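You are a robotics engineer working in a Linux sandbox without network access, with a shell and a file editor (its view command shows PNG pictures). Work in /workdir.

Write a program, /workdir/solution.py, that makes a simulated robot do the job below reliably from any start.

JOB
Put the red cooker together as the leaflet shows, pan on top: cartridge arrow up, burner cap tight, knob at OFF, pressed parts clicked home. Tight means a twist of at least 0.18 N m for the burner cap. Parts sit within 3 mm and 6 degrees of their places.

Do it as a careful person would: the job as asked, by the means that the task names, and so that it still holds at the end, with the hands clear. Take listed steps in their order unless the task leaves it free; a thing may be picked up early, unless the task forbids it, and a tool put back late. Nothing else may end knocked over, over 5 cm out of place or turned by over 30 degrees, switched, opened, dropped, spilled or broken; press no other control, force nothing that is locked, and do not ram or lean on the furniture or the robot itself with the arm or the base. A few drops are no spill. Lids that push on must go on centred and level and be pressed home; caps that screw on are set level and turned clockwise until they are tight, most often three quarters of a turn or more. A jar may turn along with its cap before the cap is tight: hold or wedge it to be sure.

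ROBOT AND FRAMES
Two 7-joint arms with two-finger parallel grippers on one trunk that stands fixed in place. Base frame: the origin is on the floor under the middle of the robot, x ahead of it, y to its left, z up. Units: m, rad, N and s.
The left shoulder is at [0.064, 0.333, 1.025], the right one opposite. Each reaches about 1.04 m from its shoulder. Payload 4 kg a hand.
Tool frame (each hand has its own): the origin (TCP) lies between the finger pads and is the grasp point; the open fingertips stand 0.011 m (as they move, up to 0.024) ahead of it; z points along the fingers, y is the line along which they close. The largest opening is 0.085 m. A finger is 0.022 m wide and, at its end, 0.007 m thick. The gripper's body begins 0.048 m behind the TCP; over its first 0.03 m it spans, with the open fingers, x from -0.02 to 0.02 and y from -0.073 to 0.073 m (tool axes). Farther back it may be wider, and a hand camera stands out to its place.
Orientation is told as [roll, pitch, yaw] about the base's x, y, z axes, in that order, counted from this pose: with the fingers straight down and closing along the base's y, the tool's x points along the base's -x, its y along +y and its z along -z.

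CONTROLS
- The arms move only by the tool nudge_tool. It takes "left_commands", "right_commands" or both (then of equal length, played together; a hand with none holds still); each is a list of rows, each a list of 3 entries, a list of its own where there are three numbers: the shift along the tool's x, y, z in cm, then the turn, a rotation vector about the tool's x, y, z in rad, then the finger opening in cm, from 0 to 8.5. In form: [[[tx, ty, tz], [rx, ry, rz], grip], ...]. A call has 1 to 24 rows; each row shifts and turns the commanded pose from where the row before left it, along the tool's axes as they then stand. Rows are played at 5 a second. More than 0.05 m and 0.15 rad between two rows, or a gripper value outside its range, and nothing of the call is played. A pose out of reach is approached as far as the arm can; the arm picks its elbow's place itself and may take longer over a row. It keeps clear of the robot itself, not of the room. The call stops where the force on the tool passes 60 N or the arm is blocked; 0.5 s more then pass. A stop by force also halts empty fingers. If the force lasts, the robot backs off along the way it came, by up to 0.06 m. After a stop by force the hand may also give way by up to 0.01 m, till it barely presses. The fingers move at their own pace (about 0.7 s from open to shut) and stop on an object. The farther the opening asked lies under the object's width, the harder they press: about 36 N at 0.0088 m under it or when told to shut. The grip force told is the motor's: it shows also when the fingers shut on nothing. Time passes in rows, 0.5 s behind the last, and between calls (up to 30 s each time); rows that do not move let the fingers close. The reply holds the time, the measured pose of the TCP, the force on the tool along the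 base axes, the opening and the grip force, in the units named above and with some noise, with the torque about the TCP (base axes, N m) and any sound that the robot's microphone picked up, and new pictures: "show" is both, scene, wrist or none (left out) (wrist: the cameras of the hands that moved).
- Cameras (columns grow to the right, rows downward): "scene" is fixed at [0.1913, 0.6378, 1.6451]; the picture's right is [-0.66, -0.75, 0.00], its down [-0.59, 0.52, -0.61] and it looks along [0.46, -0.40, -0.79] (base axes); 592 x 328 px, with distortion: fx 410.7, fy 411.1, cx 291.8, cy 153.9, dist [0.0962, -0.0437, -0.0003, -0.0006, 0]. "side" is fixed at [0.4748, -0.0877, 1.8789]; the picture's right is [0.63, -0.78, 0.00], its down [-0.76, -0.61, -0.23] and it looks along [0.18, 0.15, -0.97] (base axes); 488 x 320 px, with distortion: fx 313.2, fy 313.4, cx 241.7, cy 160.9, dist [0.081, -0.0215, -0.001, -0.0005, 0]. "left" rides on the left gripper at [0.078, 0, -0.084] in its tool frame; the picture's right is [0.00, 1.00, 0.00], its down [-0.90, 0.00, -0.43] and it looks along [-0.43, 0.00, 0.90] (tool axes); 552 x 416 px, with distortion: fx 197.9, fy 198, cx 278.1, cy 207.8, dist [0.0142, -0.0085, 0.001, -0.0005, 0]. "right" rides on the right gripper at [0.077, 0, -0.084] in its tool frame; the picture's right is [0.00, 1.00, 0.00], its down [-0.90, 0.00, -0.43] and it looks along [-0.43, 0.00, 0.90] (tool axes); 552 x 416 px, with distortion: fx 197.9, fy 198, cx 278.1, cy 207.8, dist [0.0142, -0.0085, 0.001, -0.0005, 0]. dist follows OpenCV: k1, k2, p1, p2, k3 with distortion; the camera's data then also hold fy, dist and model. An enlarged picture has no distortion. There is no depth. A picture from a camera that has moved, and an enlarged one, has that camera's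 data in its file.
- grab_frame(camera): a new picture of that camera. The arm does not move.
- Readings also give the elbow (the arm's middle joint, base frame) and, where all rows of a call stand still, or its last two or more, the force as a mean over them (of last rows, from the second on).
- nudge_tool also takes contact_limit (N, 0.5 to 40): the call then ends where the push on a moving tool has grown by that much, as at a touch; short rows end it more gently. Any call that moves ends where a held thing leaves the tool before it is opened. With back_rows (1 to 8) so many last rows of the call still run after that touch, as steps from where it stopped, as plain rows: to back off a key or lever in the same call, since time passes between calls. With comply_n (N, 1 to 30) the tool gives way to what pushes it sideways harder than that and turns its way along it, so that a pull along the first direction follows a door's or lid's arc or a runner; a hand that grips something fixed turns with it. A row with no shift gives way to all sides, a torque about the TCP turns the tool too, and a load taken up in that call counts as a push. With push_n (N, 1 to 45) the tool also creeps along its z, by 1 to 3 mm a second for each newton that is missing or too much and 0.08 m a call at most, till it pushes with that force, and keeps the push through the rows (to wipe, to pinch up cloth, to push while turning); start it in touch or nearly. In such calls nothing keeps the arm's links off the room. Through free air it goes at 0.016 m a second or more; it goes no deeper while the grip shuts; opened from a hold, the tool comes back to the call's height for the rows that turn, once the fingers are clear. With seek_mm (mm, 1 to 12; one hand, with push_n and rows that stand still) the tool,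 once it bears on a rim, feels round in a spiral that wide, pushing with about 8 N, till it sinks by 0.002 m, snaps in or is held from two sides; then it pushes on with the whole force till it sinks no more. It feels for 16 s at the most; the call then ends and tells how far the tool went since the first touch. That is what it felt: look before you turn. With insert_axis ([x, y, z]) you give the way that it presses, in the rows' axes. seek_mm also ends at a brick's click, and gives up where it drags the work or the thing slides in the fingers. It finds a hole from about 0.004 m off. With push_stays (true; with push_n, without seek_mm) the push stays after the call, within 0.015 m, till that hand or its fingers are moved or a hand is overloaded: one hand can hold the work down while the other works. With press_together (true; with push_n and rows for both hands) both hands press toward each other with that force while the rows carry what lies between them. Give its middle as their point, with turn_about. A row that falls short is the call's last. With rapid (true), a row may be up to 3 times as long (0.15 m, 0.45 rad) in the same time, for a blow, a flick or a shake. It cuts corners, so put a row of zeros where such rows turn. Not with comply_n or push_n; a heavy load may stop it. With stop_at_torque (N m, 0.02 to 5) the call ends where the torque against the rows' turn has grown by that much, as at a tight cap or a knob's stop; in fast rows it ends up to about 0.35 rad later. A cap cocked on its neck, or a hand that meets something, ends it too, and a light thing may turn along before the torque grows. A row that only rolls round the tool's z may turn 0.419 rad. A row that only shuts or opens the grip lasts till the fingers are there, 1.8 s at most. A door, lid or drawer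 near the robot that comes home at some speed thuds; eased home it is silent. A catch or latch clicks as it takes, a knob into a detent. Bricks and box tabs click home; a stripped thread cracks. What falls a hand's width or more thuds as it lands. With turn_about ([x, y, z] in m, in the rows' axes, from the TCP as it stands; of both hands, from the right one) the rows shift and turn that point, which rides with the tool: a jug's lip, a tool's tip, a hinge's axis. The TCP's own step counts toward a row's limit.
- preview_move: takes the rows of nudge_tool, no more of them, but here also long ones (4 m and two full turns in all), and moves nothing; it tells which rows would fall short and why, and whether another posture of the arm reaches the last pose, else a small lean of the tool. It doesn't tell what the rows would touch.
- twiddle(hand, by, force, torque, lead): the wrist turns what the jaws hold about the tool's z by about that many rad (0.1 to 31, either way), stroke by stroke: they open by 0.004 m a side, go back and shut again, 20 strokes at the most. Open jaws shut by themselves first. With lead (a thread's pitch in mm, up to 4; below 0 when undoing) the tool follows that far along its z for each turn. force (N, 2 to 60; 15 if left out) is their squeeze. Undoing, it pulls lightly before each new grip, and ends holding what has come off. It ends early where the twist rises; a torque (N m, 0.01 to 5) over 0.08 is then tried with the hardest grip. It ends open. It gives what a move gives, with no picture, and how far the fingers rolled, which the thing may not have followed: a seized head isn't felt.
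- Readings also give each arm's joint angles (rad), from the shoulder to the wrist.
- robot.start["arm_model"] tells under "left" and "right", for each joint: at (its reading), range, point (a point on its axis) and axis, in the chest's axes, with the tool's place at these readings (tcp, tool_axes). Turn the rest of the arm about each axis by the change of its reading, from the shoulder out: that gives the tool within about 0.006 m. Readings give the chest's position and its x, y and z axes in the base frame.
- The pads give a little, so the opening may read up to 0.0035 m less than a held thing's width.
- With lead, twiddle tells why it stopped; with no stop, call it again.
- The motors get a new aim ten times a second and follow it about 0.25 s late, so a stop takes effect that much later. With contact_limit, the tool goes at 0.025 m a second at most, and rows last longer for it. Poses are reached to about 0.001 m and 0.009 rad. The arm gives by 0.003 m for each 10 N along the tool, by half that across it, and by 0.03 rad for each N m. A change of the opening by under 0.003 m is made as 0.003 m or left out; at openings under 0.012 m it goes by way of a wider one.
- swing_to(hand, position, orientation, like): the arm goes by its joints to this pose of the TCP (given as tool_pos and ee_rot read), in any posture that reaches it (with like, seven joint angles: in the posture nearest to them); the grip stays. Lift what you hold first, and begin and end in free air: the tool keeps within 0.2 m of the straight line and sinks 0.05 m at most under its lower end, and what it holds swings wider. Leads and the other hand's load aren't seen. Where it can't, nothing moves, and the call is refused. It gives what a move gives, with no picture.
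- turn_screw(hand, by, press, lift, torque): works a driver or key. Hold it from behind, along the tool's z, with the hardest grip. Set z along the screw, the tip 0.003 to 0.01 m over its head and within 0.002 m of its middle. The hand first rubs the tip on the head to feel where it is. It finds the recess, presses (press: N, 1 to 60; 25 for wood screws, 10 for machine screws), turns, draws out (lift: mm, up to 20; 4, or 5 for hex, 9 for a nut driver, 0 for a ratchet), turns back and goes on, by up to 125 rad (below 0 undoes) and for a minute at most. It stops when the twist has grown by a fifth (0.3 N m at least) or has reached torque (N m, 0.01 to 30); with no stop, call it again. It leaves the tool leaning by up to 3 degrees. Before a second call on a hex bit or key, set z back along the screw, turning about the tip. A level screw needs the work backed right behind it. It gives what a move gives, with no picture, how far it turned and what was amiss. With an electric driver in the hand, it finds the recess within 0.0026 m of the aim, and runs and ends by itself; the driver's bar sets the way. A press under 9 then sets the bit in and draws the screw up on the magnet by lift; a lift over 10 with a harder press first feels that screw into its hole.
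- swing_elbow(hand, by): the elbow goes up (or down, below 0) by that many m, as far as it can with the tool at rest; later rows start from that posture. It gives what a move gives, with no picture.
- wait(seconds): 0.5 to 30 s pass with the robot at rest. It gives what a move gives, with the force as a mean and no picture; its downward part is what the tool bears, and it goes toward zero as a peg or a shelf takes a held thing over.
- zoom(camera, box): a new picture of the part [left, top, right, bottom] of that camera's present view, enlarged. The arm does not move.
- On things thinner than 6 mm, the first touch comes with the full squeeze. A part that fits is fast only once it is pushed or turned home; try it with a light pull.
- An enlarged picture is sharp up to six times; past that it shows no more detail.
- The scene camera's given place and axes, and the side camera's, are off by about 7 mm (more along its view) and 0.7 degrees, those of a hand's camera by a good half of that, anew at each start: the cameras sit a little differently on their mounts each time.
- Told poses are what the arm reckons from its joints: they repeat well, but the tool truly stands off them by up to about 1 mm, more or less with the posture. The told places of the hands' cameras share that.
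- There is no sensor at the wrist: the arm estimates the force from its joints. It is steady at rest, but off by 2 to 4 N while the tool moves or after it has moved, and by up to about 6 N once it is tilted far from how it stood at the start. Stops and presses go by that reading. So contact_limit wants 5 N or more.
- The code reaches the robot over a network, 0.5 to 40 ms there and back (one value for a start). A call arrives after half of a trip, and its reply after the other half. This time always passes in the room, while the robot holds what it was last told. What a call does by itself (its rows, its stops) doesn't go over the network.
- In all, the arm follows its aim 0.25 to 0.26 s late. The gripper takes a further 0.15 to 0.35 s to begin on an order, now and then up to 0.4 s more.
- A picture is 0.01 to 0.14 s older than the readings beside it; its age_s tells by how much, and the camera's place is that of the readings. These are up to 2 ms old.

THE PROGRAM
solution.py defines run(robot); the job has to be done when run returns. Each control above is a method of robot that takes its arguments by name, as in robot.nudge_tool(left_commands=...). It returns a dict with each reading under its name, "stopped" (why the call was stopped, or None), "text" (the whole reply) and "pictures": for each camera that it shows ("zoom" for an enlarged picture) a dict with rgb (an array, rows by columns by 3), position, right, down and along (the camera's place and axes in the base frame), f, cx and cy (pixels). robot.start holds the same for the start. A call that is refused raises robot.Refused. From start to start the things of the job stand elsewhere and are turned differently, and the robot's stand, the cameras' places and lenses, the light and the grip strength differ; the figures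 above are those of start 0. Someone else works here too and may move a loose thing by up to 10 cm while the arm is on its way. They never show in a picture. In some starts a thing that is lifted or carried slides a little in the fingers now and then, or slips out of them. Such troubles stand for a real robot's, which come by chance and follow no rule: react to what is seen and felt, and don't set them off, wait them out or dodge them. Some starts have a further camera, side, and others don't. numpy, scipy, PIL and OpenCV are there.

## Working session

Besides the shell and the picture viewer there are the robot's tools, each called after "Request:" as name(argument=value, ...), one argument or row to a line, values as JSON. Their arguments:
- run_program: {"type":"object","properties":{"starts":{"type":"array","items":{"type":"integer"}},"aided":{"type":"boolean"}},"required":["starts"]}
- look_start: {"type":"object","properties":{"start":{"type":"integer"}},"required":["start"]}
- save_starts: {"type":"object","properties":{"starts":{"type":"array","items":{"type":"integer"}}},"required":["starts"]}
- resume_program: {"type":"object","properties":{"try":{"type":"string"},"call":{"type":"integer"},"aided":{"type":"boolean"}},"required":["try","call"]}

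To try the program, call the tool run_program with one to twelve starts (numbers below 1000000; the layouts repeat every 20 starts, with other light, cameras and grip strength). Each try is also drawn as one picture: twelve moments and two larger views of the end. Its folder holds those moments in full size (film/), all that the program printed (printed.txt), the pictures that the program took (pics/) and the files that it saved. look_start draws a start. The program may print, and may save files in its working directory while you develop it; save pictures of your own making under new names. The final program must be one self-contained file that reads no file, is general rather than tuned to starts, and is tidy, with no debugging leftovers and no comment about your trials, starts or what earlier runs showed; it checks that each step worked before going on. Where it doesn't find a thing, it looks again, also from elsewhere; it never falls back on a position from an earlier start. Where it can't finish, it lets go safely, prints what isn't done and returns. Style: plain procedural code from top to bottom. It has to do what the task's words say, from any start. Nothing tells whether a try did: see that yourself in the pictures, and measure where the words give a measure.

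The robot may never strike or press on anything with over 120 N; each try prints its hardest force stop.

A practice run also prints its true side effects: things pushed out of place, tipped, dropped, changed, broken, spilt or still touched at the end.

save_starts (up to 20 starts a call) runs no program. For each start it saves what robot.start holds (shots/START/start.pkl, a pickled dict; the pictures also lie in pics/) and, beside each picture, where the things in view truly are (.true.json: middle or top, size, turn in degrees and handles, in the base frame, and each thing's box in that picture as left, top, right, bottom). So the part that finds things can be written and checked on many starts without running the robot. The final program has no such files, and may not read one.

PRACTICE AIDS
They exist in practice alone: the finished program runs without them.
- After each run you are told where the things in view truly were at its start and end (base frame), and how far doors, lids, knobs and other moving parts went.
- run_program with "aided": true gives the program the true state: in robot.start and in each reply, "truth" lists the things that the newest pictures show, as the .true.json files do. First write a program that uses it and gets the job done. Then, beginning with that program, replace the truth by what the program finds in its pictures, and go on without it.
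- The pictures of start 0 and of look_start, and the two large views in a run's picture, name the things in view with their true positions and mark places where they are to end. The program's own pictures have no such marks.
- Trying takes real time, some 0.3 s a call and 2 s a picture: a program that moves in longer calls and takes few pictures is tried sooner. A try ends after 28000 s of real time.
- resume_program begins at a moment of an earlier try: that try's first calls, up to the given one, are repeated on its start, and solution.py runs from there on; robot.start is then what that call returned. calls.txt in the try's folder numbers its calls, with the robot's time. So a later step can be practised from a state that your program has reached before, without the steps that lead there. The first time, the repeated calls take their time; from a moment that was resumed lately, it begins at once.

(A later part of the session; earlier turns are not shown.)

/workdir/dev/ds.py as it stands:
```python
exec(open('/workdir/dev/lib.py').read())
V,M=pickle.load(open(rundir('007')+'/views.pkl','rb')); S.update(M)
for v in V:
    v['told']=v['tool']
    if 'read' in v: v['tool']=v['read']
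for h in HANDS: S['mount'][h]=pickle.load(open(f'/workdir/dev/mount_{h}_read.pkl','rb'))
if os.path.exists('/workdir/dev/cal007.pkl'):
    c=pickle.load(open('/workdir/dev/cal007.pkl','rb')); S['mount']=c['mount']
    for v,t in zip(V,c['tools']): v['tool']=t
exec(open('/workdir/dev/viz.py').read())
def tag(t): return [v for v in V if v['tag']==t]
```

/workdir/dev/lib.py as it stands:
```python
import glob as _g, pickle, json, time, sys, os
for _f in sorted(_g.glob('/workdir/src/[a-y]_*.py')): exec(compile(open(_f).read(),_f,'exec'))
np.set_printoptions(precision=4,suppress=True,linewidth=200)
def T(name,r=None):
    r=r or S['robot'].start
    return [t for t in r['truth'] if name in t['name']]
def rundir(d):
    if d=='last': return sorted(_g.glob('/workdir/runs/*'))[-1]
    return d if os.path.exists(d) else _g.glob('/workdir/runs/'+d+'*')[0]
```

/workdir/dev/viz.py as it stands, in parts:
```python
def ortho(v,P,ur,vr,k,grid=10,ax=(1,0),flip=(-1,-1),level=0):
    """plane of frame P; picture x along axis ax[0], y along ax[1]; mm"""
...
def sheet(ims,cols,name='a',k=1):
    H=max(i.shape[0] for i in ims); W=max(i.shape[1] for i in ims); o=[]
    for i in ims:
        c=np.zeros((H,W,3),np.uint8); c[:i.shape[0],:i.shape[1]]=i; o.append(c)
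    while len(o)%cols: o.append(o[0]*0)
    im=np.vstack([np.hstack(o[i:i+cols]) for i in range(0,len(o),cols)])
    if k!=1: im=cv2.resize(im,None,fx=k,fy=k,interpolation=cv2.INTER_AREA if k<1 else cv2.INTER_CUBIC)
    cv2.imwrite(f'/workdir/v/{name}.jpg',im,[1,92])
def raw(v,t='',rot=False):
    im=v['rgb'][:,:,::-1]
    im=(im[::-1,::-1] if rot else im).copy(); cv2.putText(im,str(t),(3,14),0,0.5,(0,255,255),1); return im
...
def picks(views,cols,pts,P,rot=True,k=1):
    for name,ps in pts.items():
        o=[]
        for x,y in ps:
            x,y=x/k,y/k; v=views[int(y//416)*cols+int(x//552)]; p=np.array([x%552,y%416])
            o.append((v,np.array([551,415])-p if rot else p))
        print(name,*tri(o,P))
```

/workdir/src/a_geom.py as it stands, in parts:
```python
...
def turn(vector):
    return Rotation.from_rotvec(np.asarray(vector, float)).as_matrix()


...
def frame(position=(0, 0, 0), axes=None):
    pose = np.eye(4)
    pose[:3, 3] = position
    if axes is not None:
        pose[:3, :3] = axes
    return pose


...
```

View /workdir/v/b.jpg

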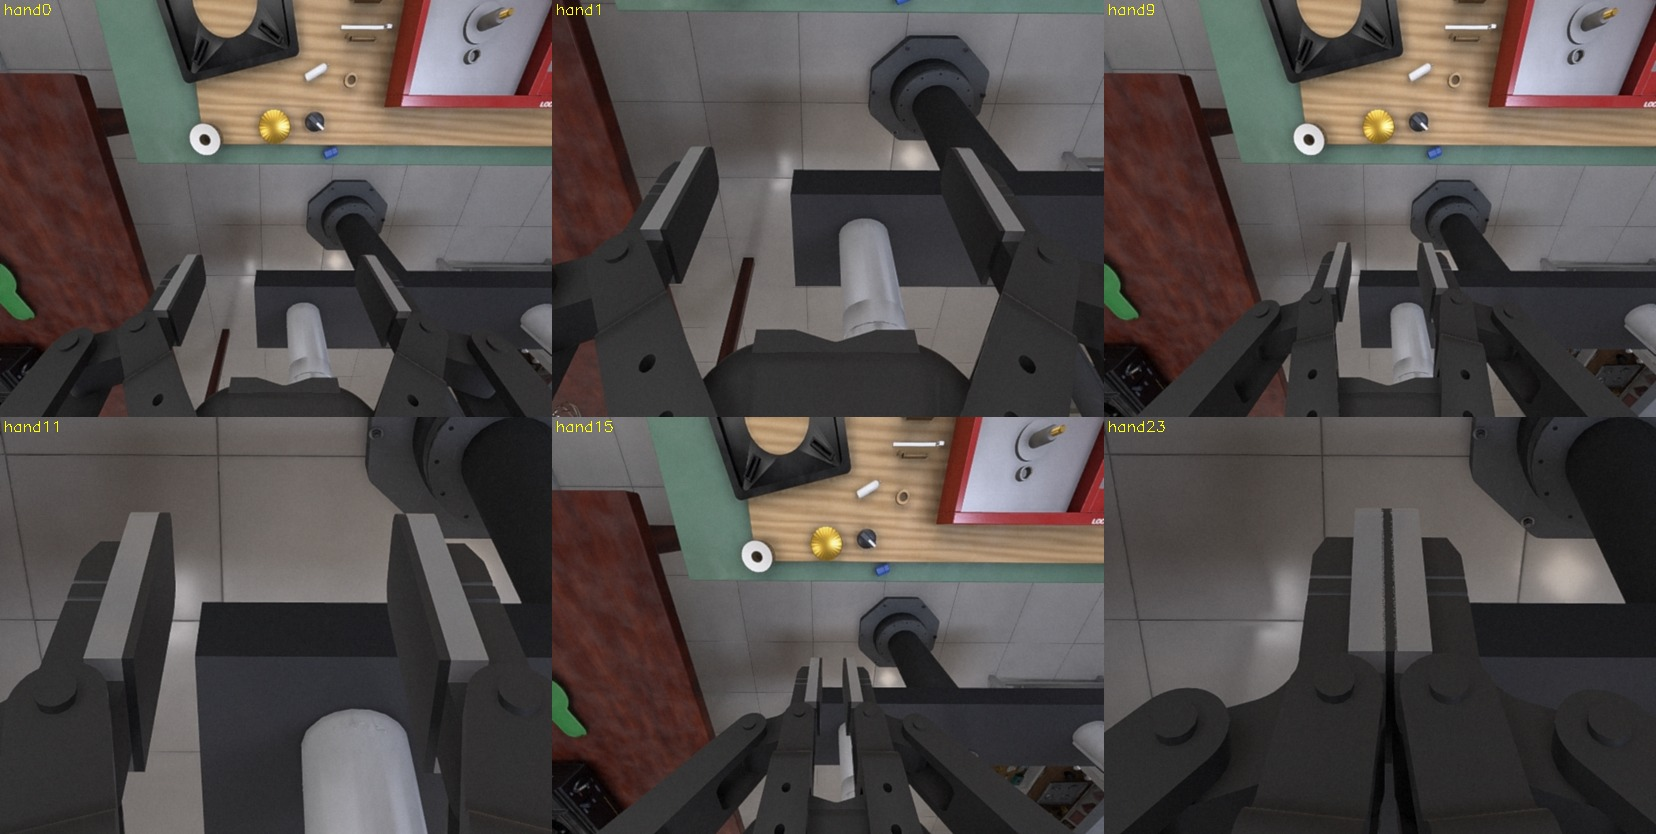

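View /workdir/v/a.jpg

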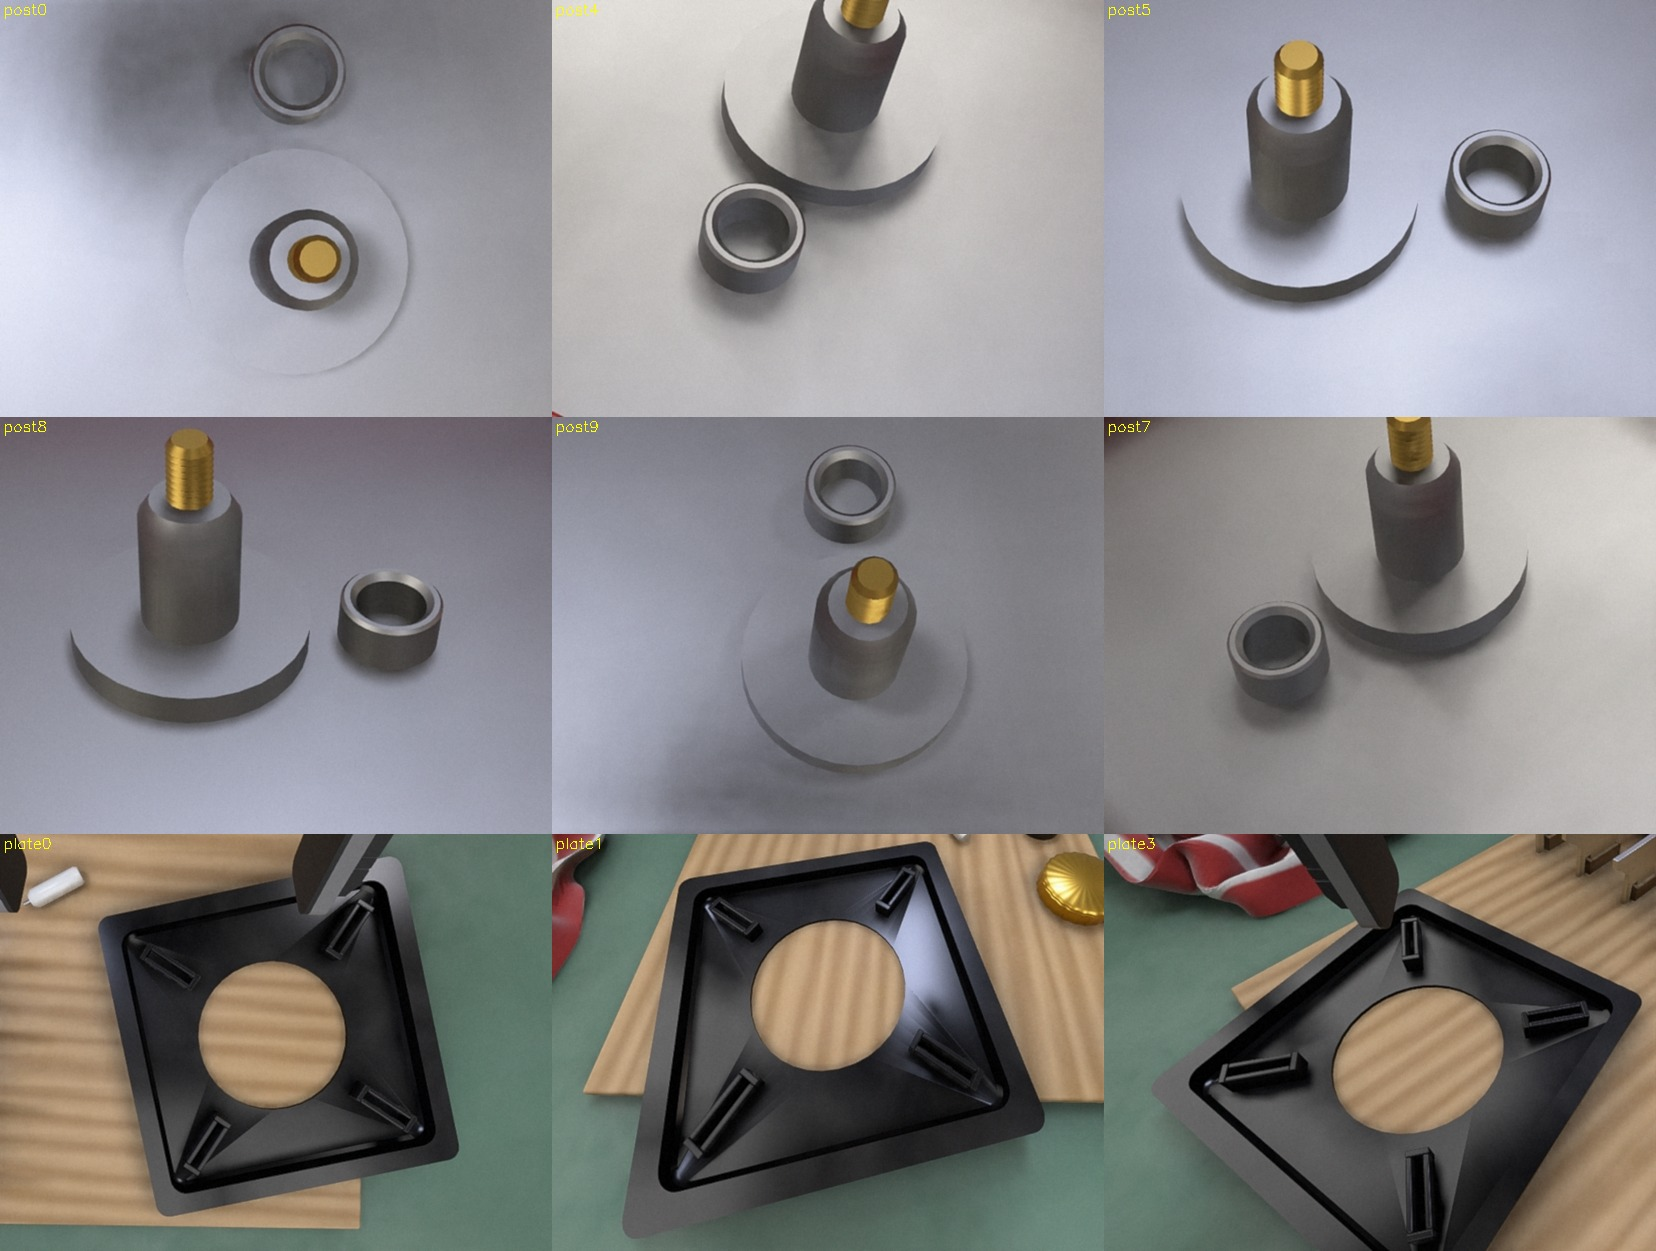

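```bash
cd /workdir; python3 - <<'E'
exec(open('/workdir/dev/ds.py').read())
C=frame([0.685,0.075,0.752])
W=[tag(t)[i] for t,i in(('post',0),('post',4),('post',5),('post',8),('post',9),('post',7),('plate',0),('plate',1),('plate',3))]
picks(W,3,{'stud top':[(317,259),(1299,55),(189,441),(874,577)],'post top':[(309,259),(1299,100),(189,500),(866,603)],'socket top':[(298,71),(755,225),(1501,172),(391,603),(850,485),(1274,639)],'disc':[(296,261),(1299,185),(190,621),(855,660)]},C)
Pl=frame([0.725,0.481,0.752],turn(EZ*102*DEG))
sheet([raw(tag(t)[i],f'{t}{i}',True) for t,i in(('slot',0),('slot',1),('slot',4),('prong',1),('prong',2),('prong',3),('prong',4),('prong',0),('slot',2))],3,'b')
sheet([raw(tag(t)[i],f'{t}{i}',True) for t,i in(('hood',0),('hood',3),('hood',4),('hood',5),('hood',7),('cart',3),('pan',0),('pan',4),('pan',5))],3)
E
```

```text
stud top [-0.1 54.6 82.7] 0.6
post top [-0.3 54.6 70.9] 0.2
socket top [-36.6  54.8  48.6] 0.5
disc [-0.2 55.1 44. ] 0.4
```

View /workdir/v/b.jpg

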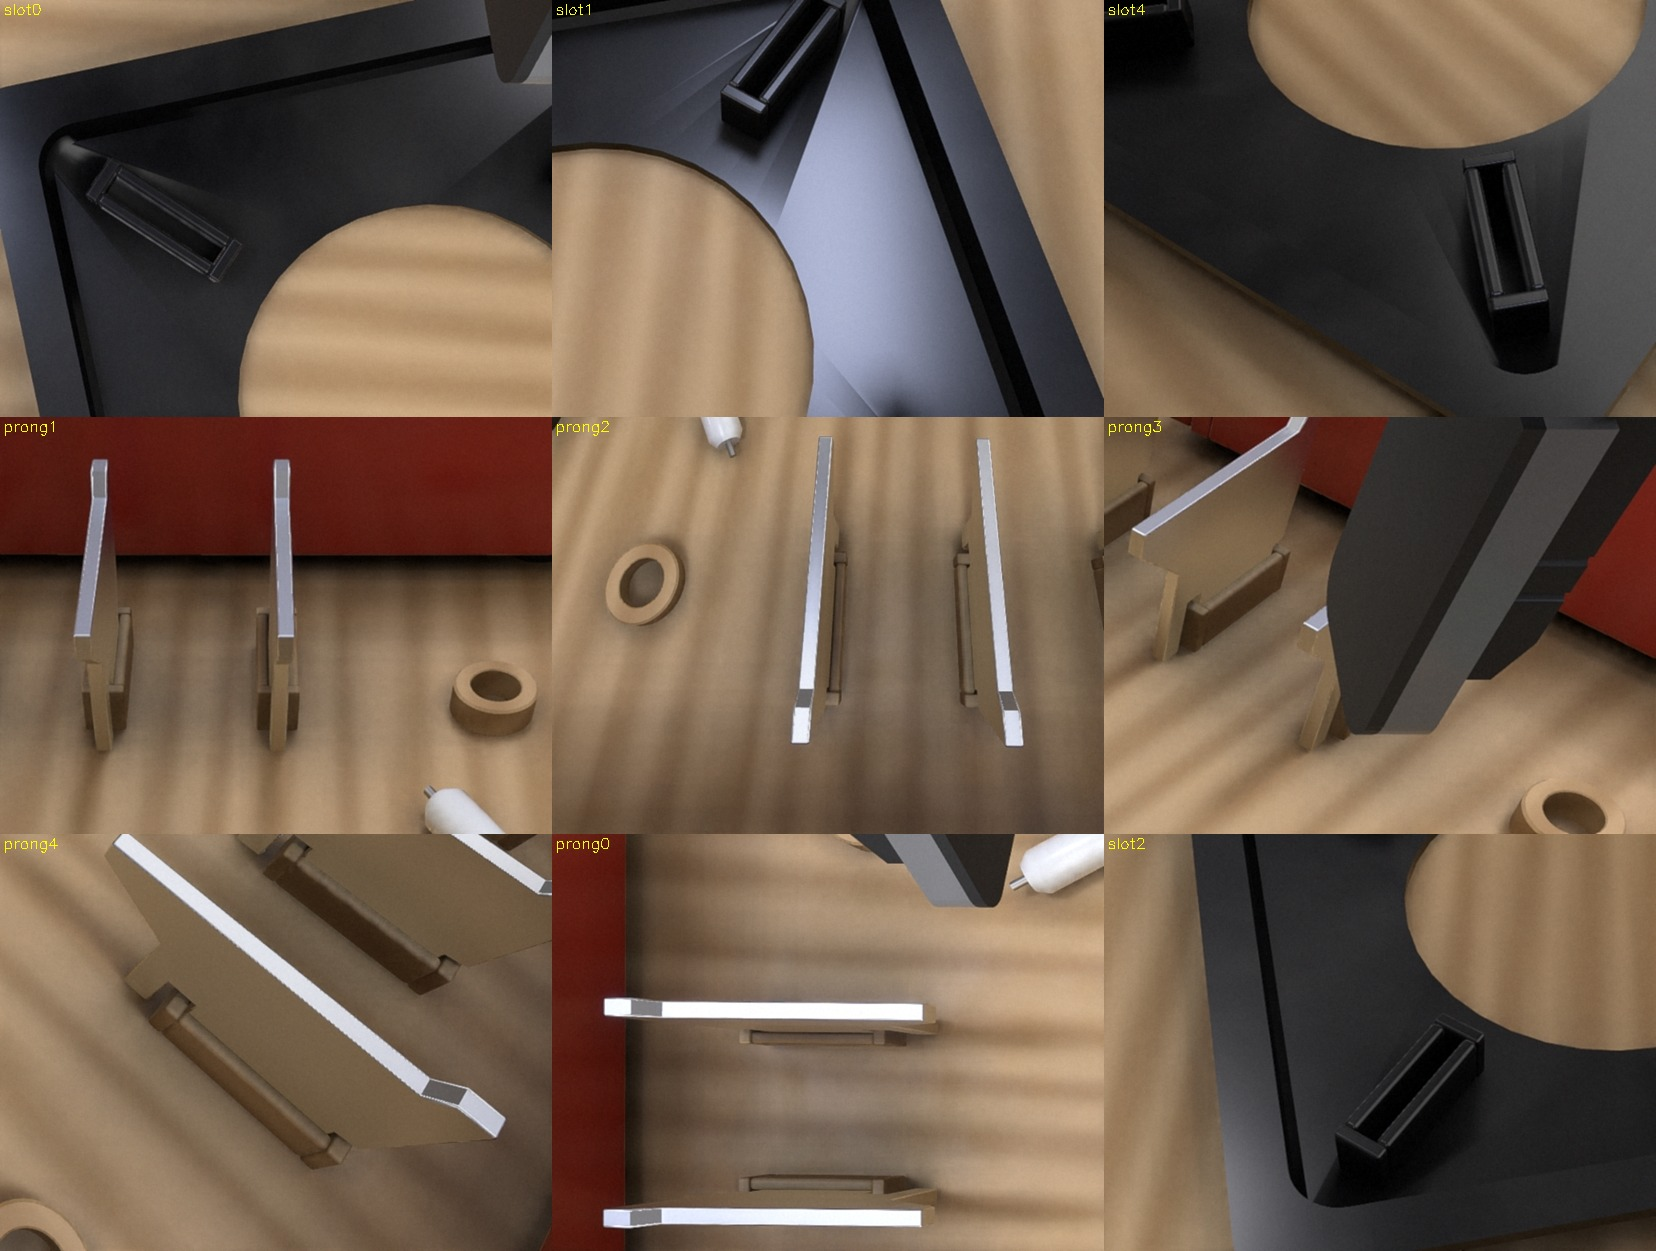

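View /workdir/v/a.jpg

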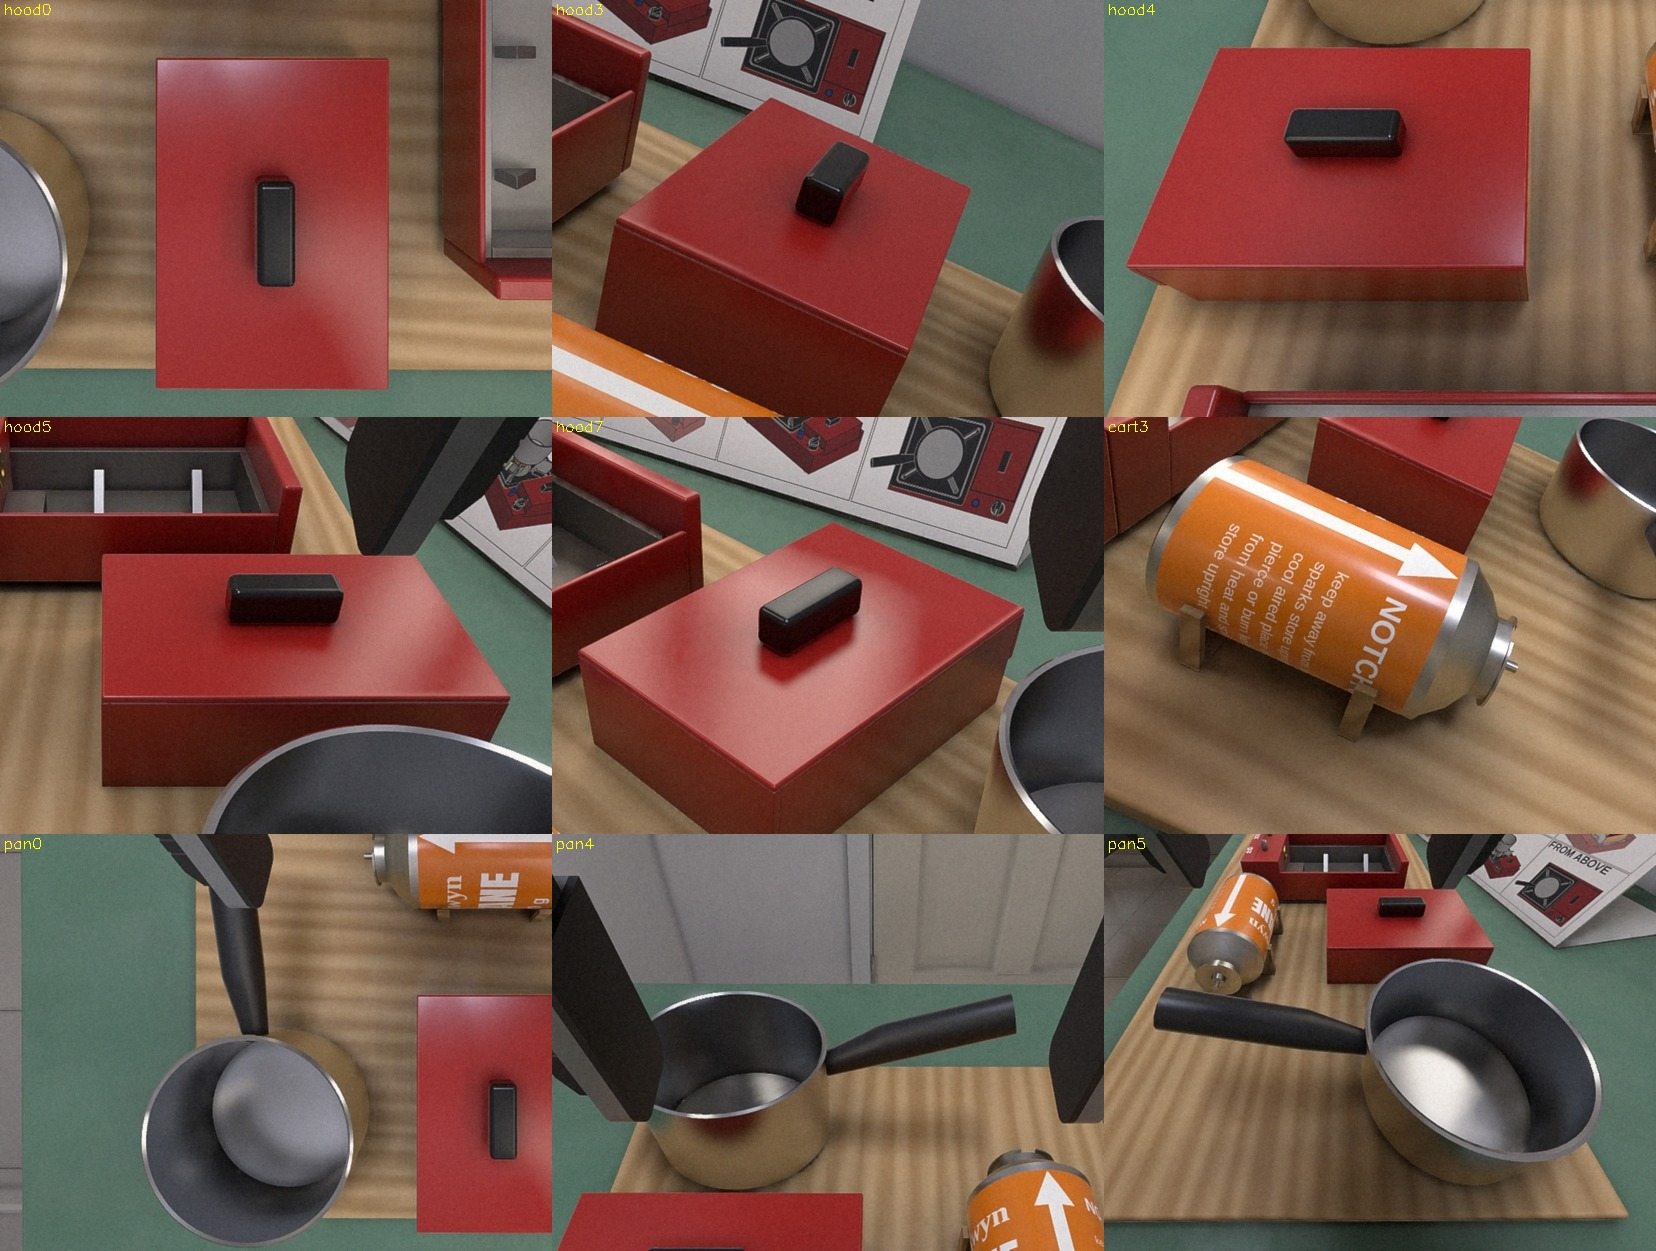

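```bash
cd /workdir; python3 - <<'E'
exec(open('/workdir/dev/ds.py').read())
W=[tag(t)[i] for t,i in(('hood',0),('hood',3),('hood',4),('hood',5),('hood',7),('cart',3),('pan',0),('pan',4),('pan',5))]
H=frame([0.76,-0.165,0.752])
picks(W,3,{'hood c1':[(157,59),(908,350),(1529,49),(104,696),(774,786)],'c2':[(388,59),(617,220),(1526,266),(103,555),(581,654)],'c3':[(157,387),(969,189),(1220,49),(510,698),(1023,607)],
'handle end':[(276,183),(819,187),(1402,118),(232,583),(769,610)],'handle end2':[(276,283),(853,146),(1289,118),(338,583),(848,572)],'pan handle end':[(1015,1014),(1159,1007)],'pan handle root':[(255,1034),(828,1062),(1367,1041)],'pan rim c':[(246,1141),(738,1051),(1485,1058)],'valve':[(1515,666),(366,856),(1213,983)]},H)
W=[tag(t)[i] for t,i in(('slot',0),('slot',1),('slot',4),('prong',1),('prong',2),('prong',3),('prong',4),('prong',0),('slot',2))]
P=frame([0.68,0.286,0.752],turn(EZ*-90*DEG))
picks(W,3,{'nose':[(285,636),(825,438),(117,841),(921,1012)],'horn':[(281,461),(800,742),(501,1127),(605,1007)],'horn foot':[(282,497),(806,689),(426,1084),(662,1009)],'ring':[(495,683),(642,584),(1572,809)]},P)
Pl=frame([0.725,0.481,0.752],turn(EZ*57*DEG))
sheet([ortho(tag('prong')[4],P,(-40,40),(-4,54),7,5,(0,2),(1,-1),-2),ortho(tag('prong')[3],frame([0.725,0.286,0.752],turn(EZ*-90*DEG)),(-40,40),(-4,54),7,5,(0,2),(1,-1),-2),
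 ortho(tag('slot')[0],frame([0.725,0.481,0.752],turn(EZ*237*DEG)),(35,115),(-25,25),7,5,(0,1),(1,-1),13),ortho(tag('slot')[1],frame([0.725,0.481,0.752],turn(EZ*237*DEG)),(35,115),(-25,25),7,5,(0,1),(1,-1),13),
 ortho(tag('slot')[4],frame([0.725,0.481,0.752],turn(EZ*237*DEG)),(35,115),(-25,25),7,5,(0,1),(1,-1),13),ortho(tag('plate')[0],frame([0.725,0.481,0.752],turn(EZ*102*DEG)),(-100,100),(-100,45),2.8,10,(0,1),(1,-1),15)],3)
sheet([raw(tag(t)[i],f'{t}{i}',True) for t in('drum','cap','knob','lever','pin') for i in(0,1)],4,'b',0.7)
E
```

```text
hood c1 [-71.1 -50.6  45.8] 0.8
c2 [-71.9  54.9  45. ] 1.1
c3 [ 80.2 -49.9  45.4] 0.9
handle end [-19.4   2.1  63.3] 2.3
handle end2 [25.   1.9 63.3] 0.9
pan handle end [-160.8 -151.2   87.6] 0.2
pan handle root [ -46.2 -151.    53.4] 1.9
pan rim c [  18.8 -160.4   53.3] 7.2
valve [-163.9  -87.2   33.9] 1.9
nose [-32.1  -0.   43.6] 0.7
horn [32.9  0.2 49. ] 0.5
horn foot [24.2  0.1 44.6] 0.7
ring [  1.9 -56.7   7.6] 0.6
```

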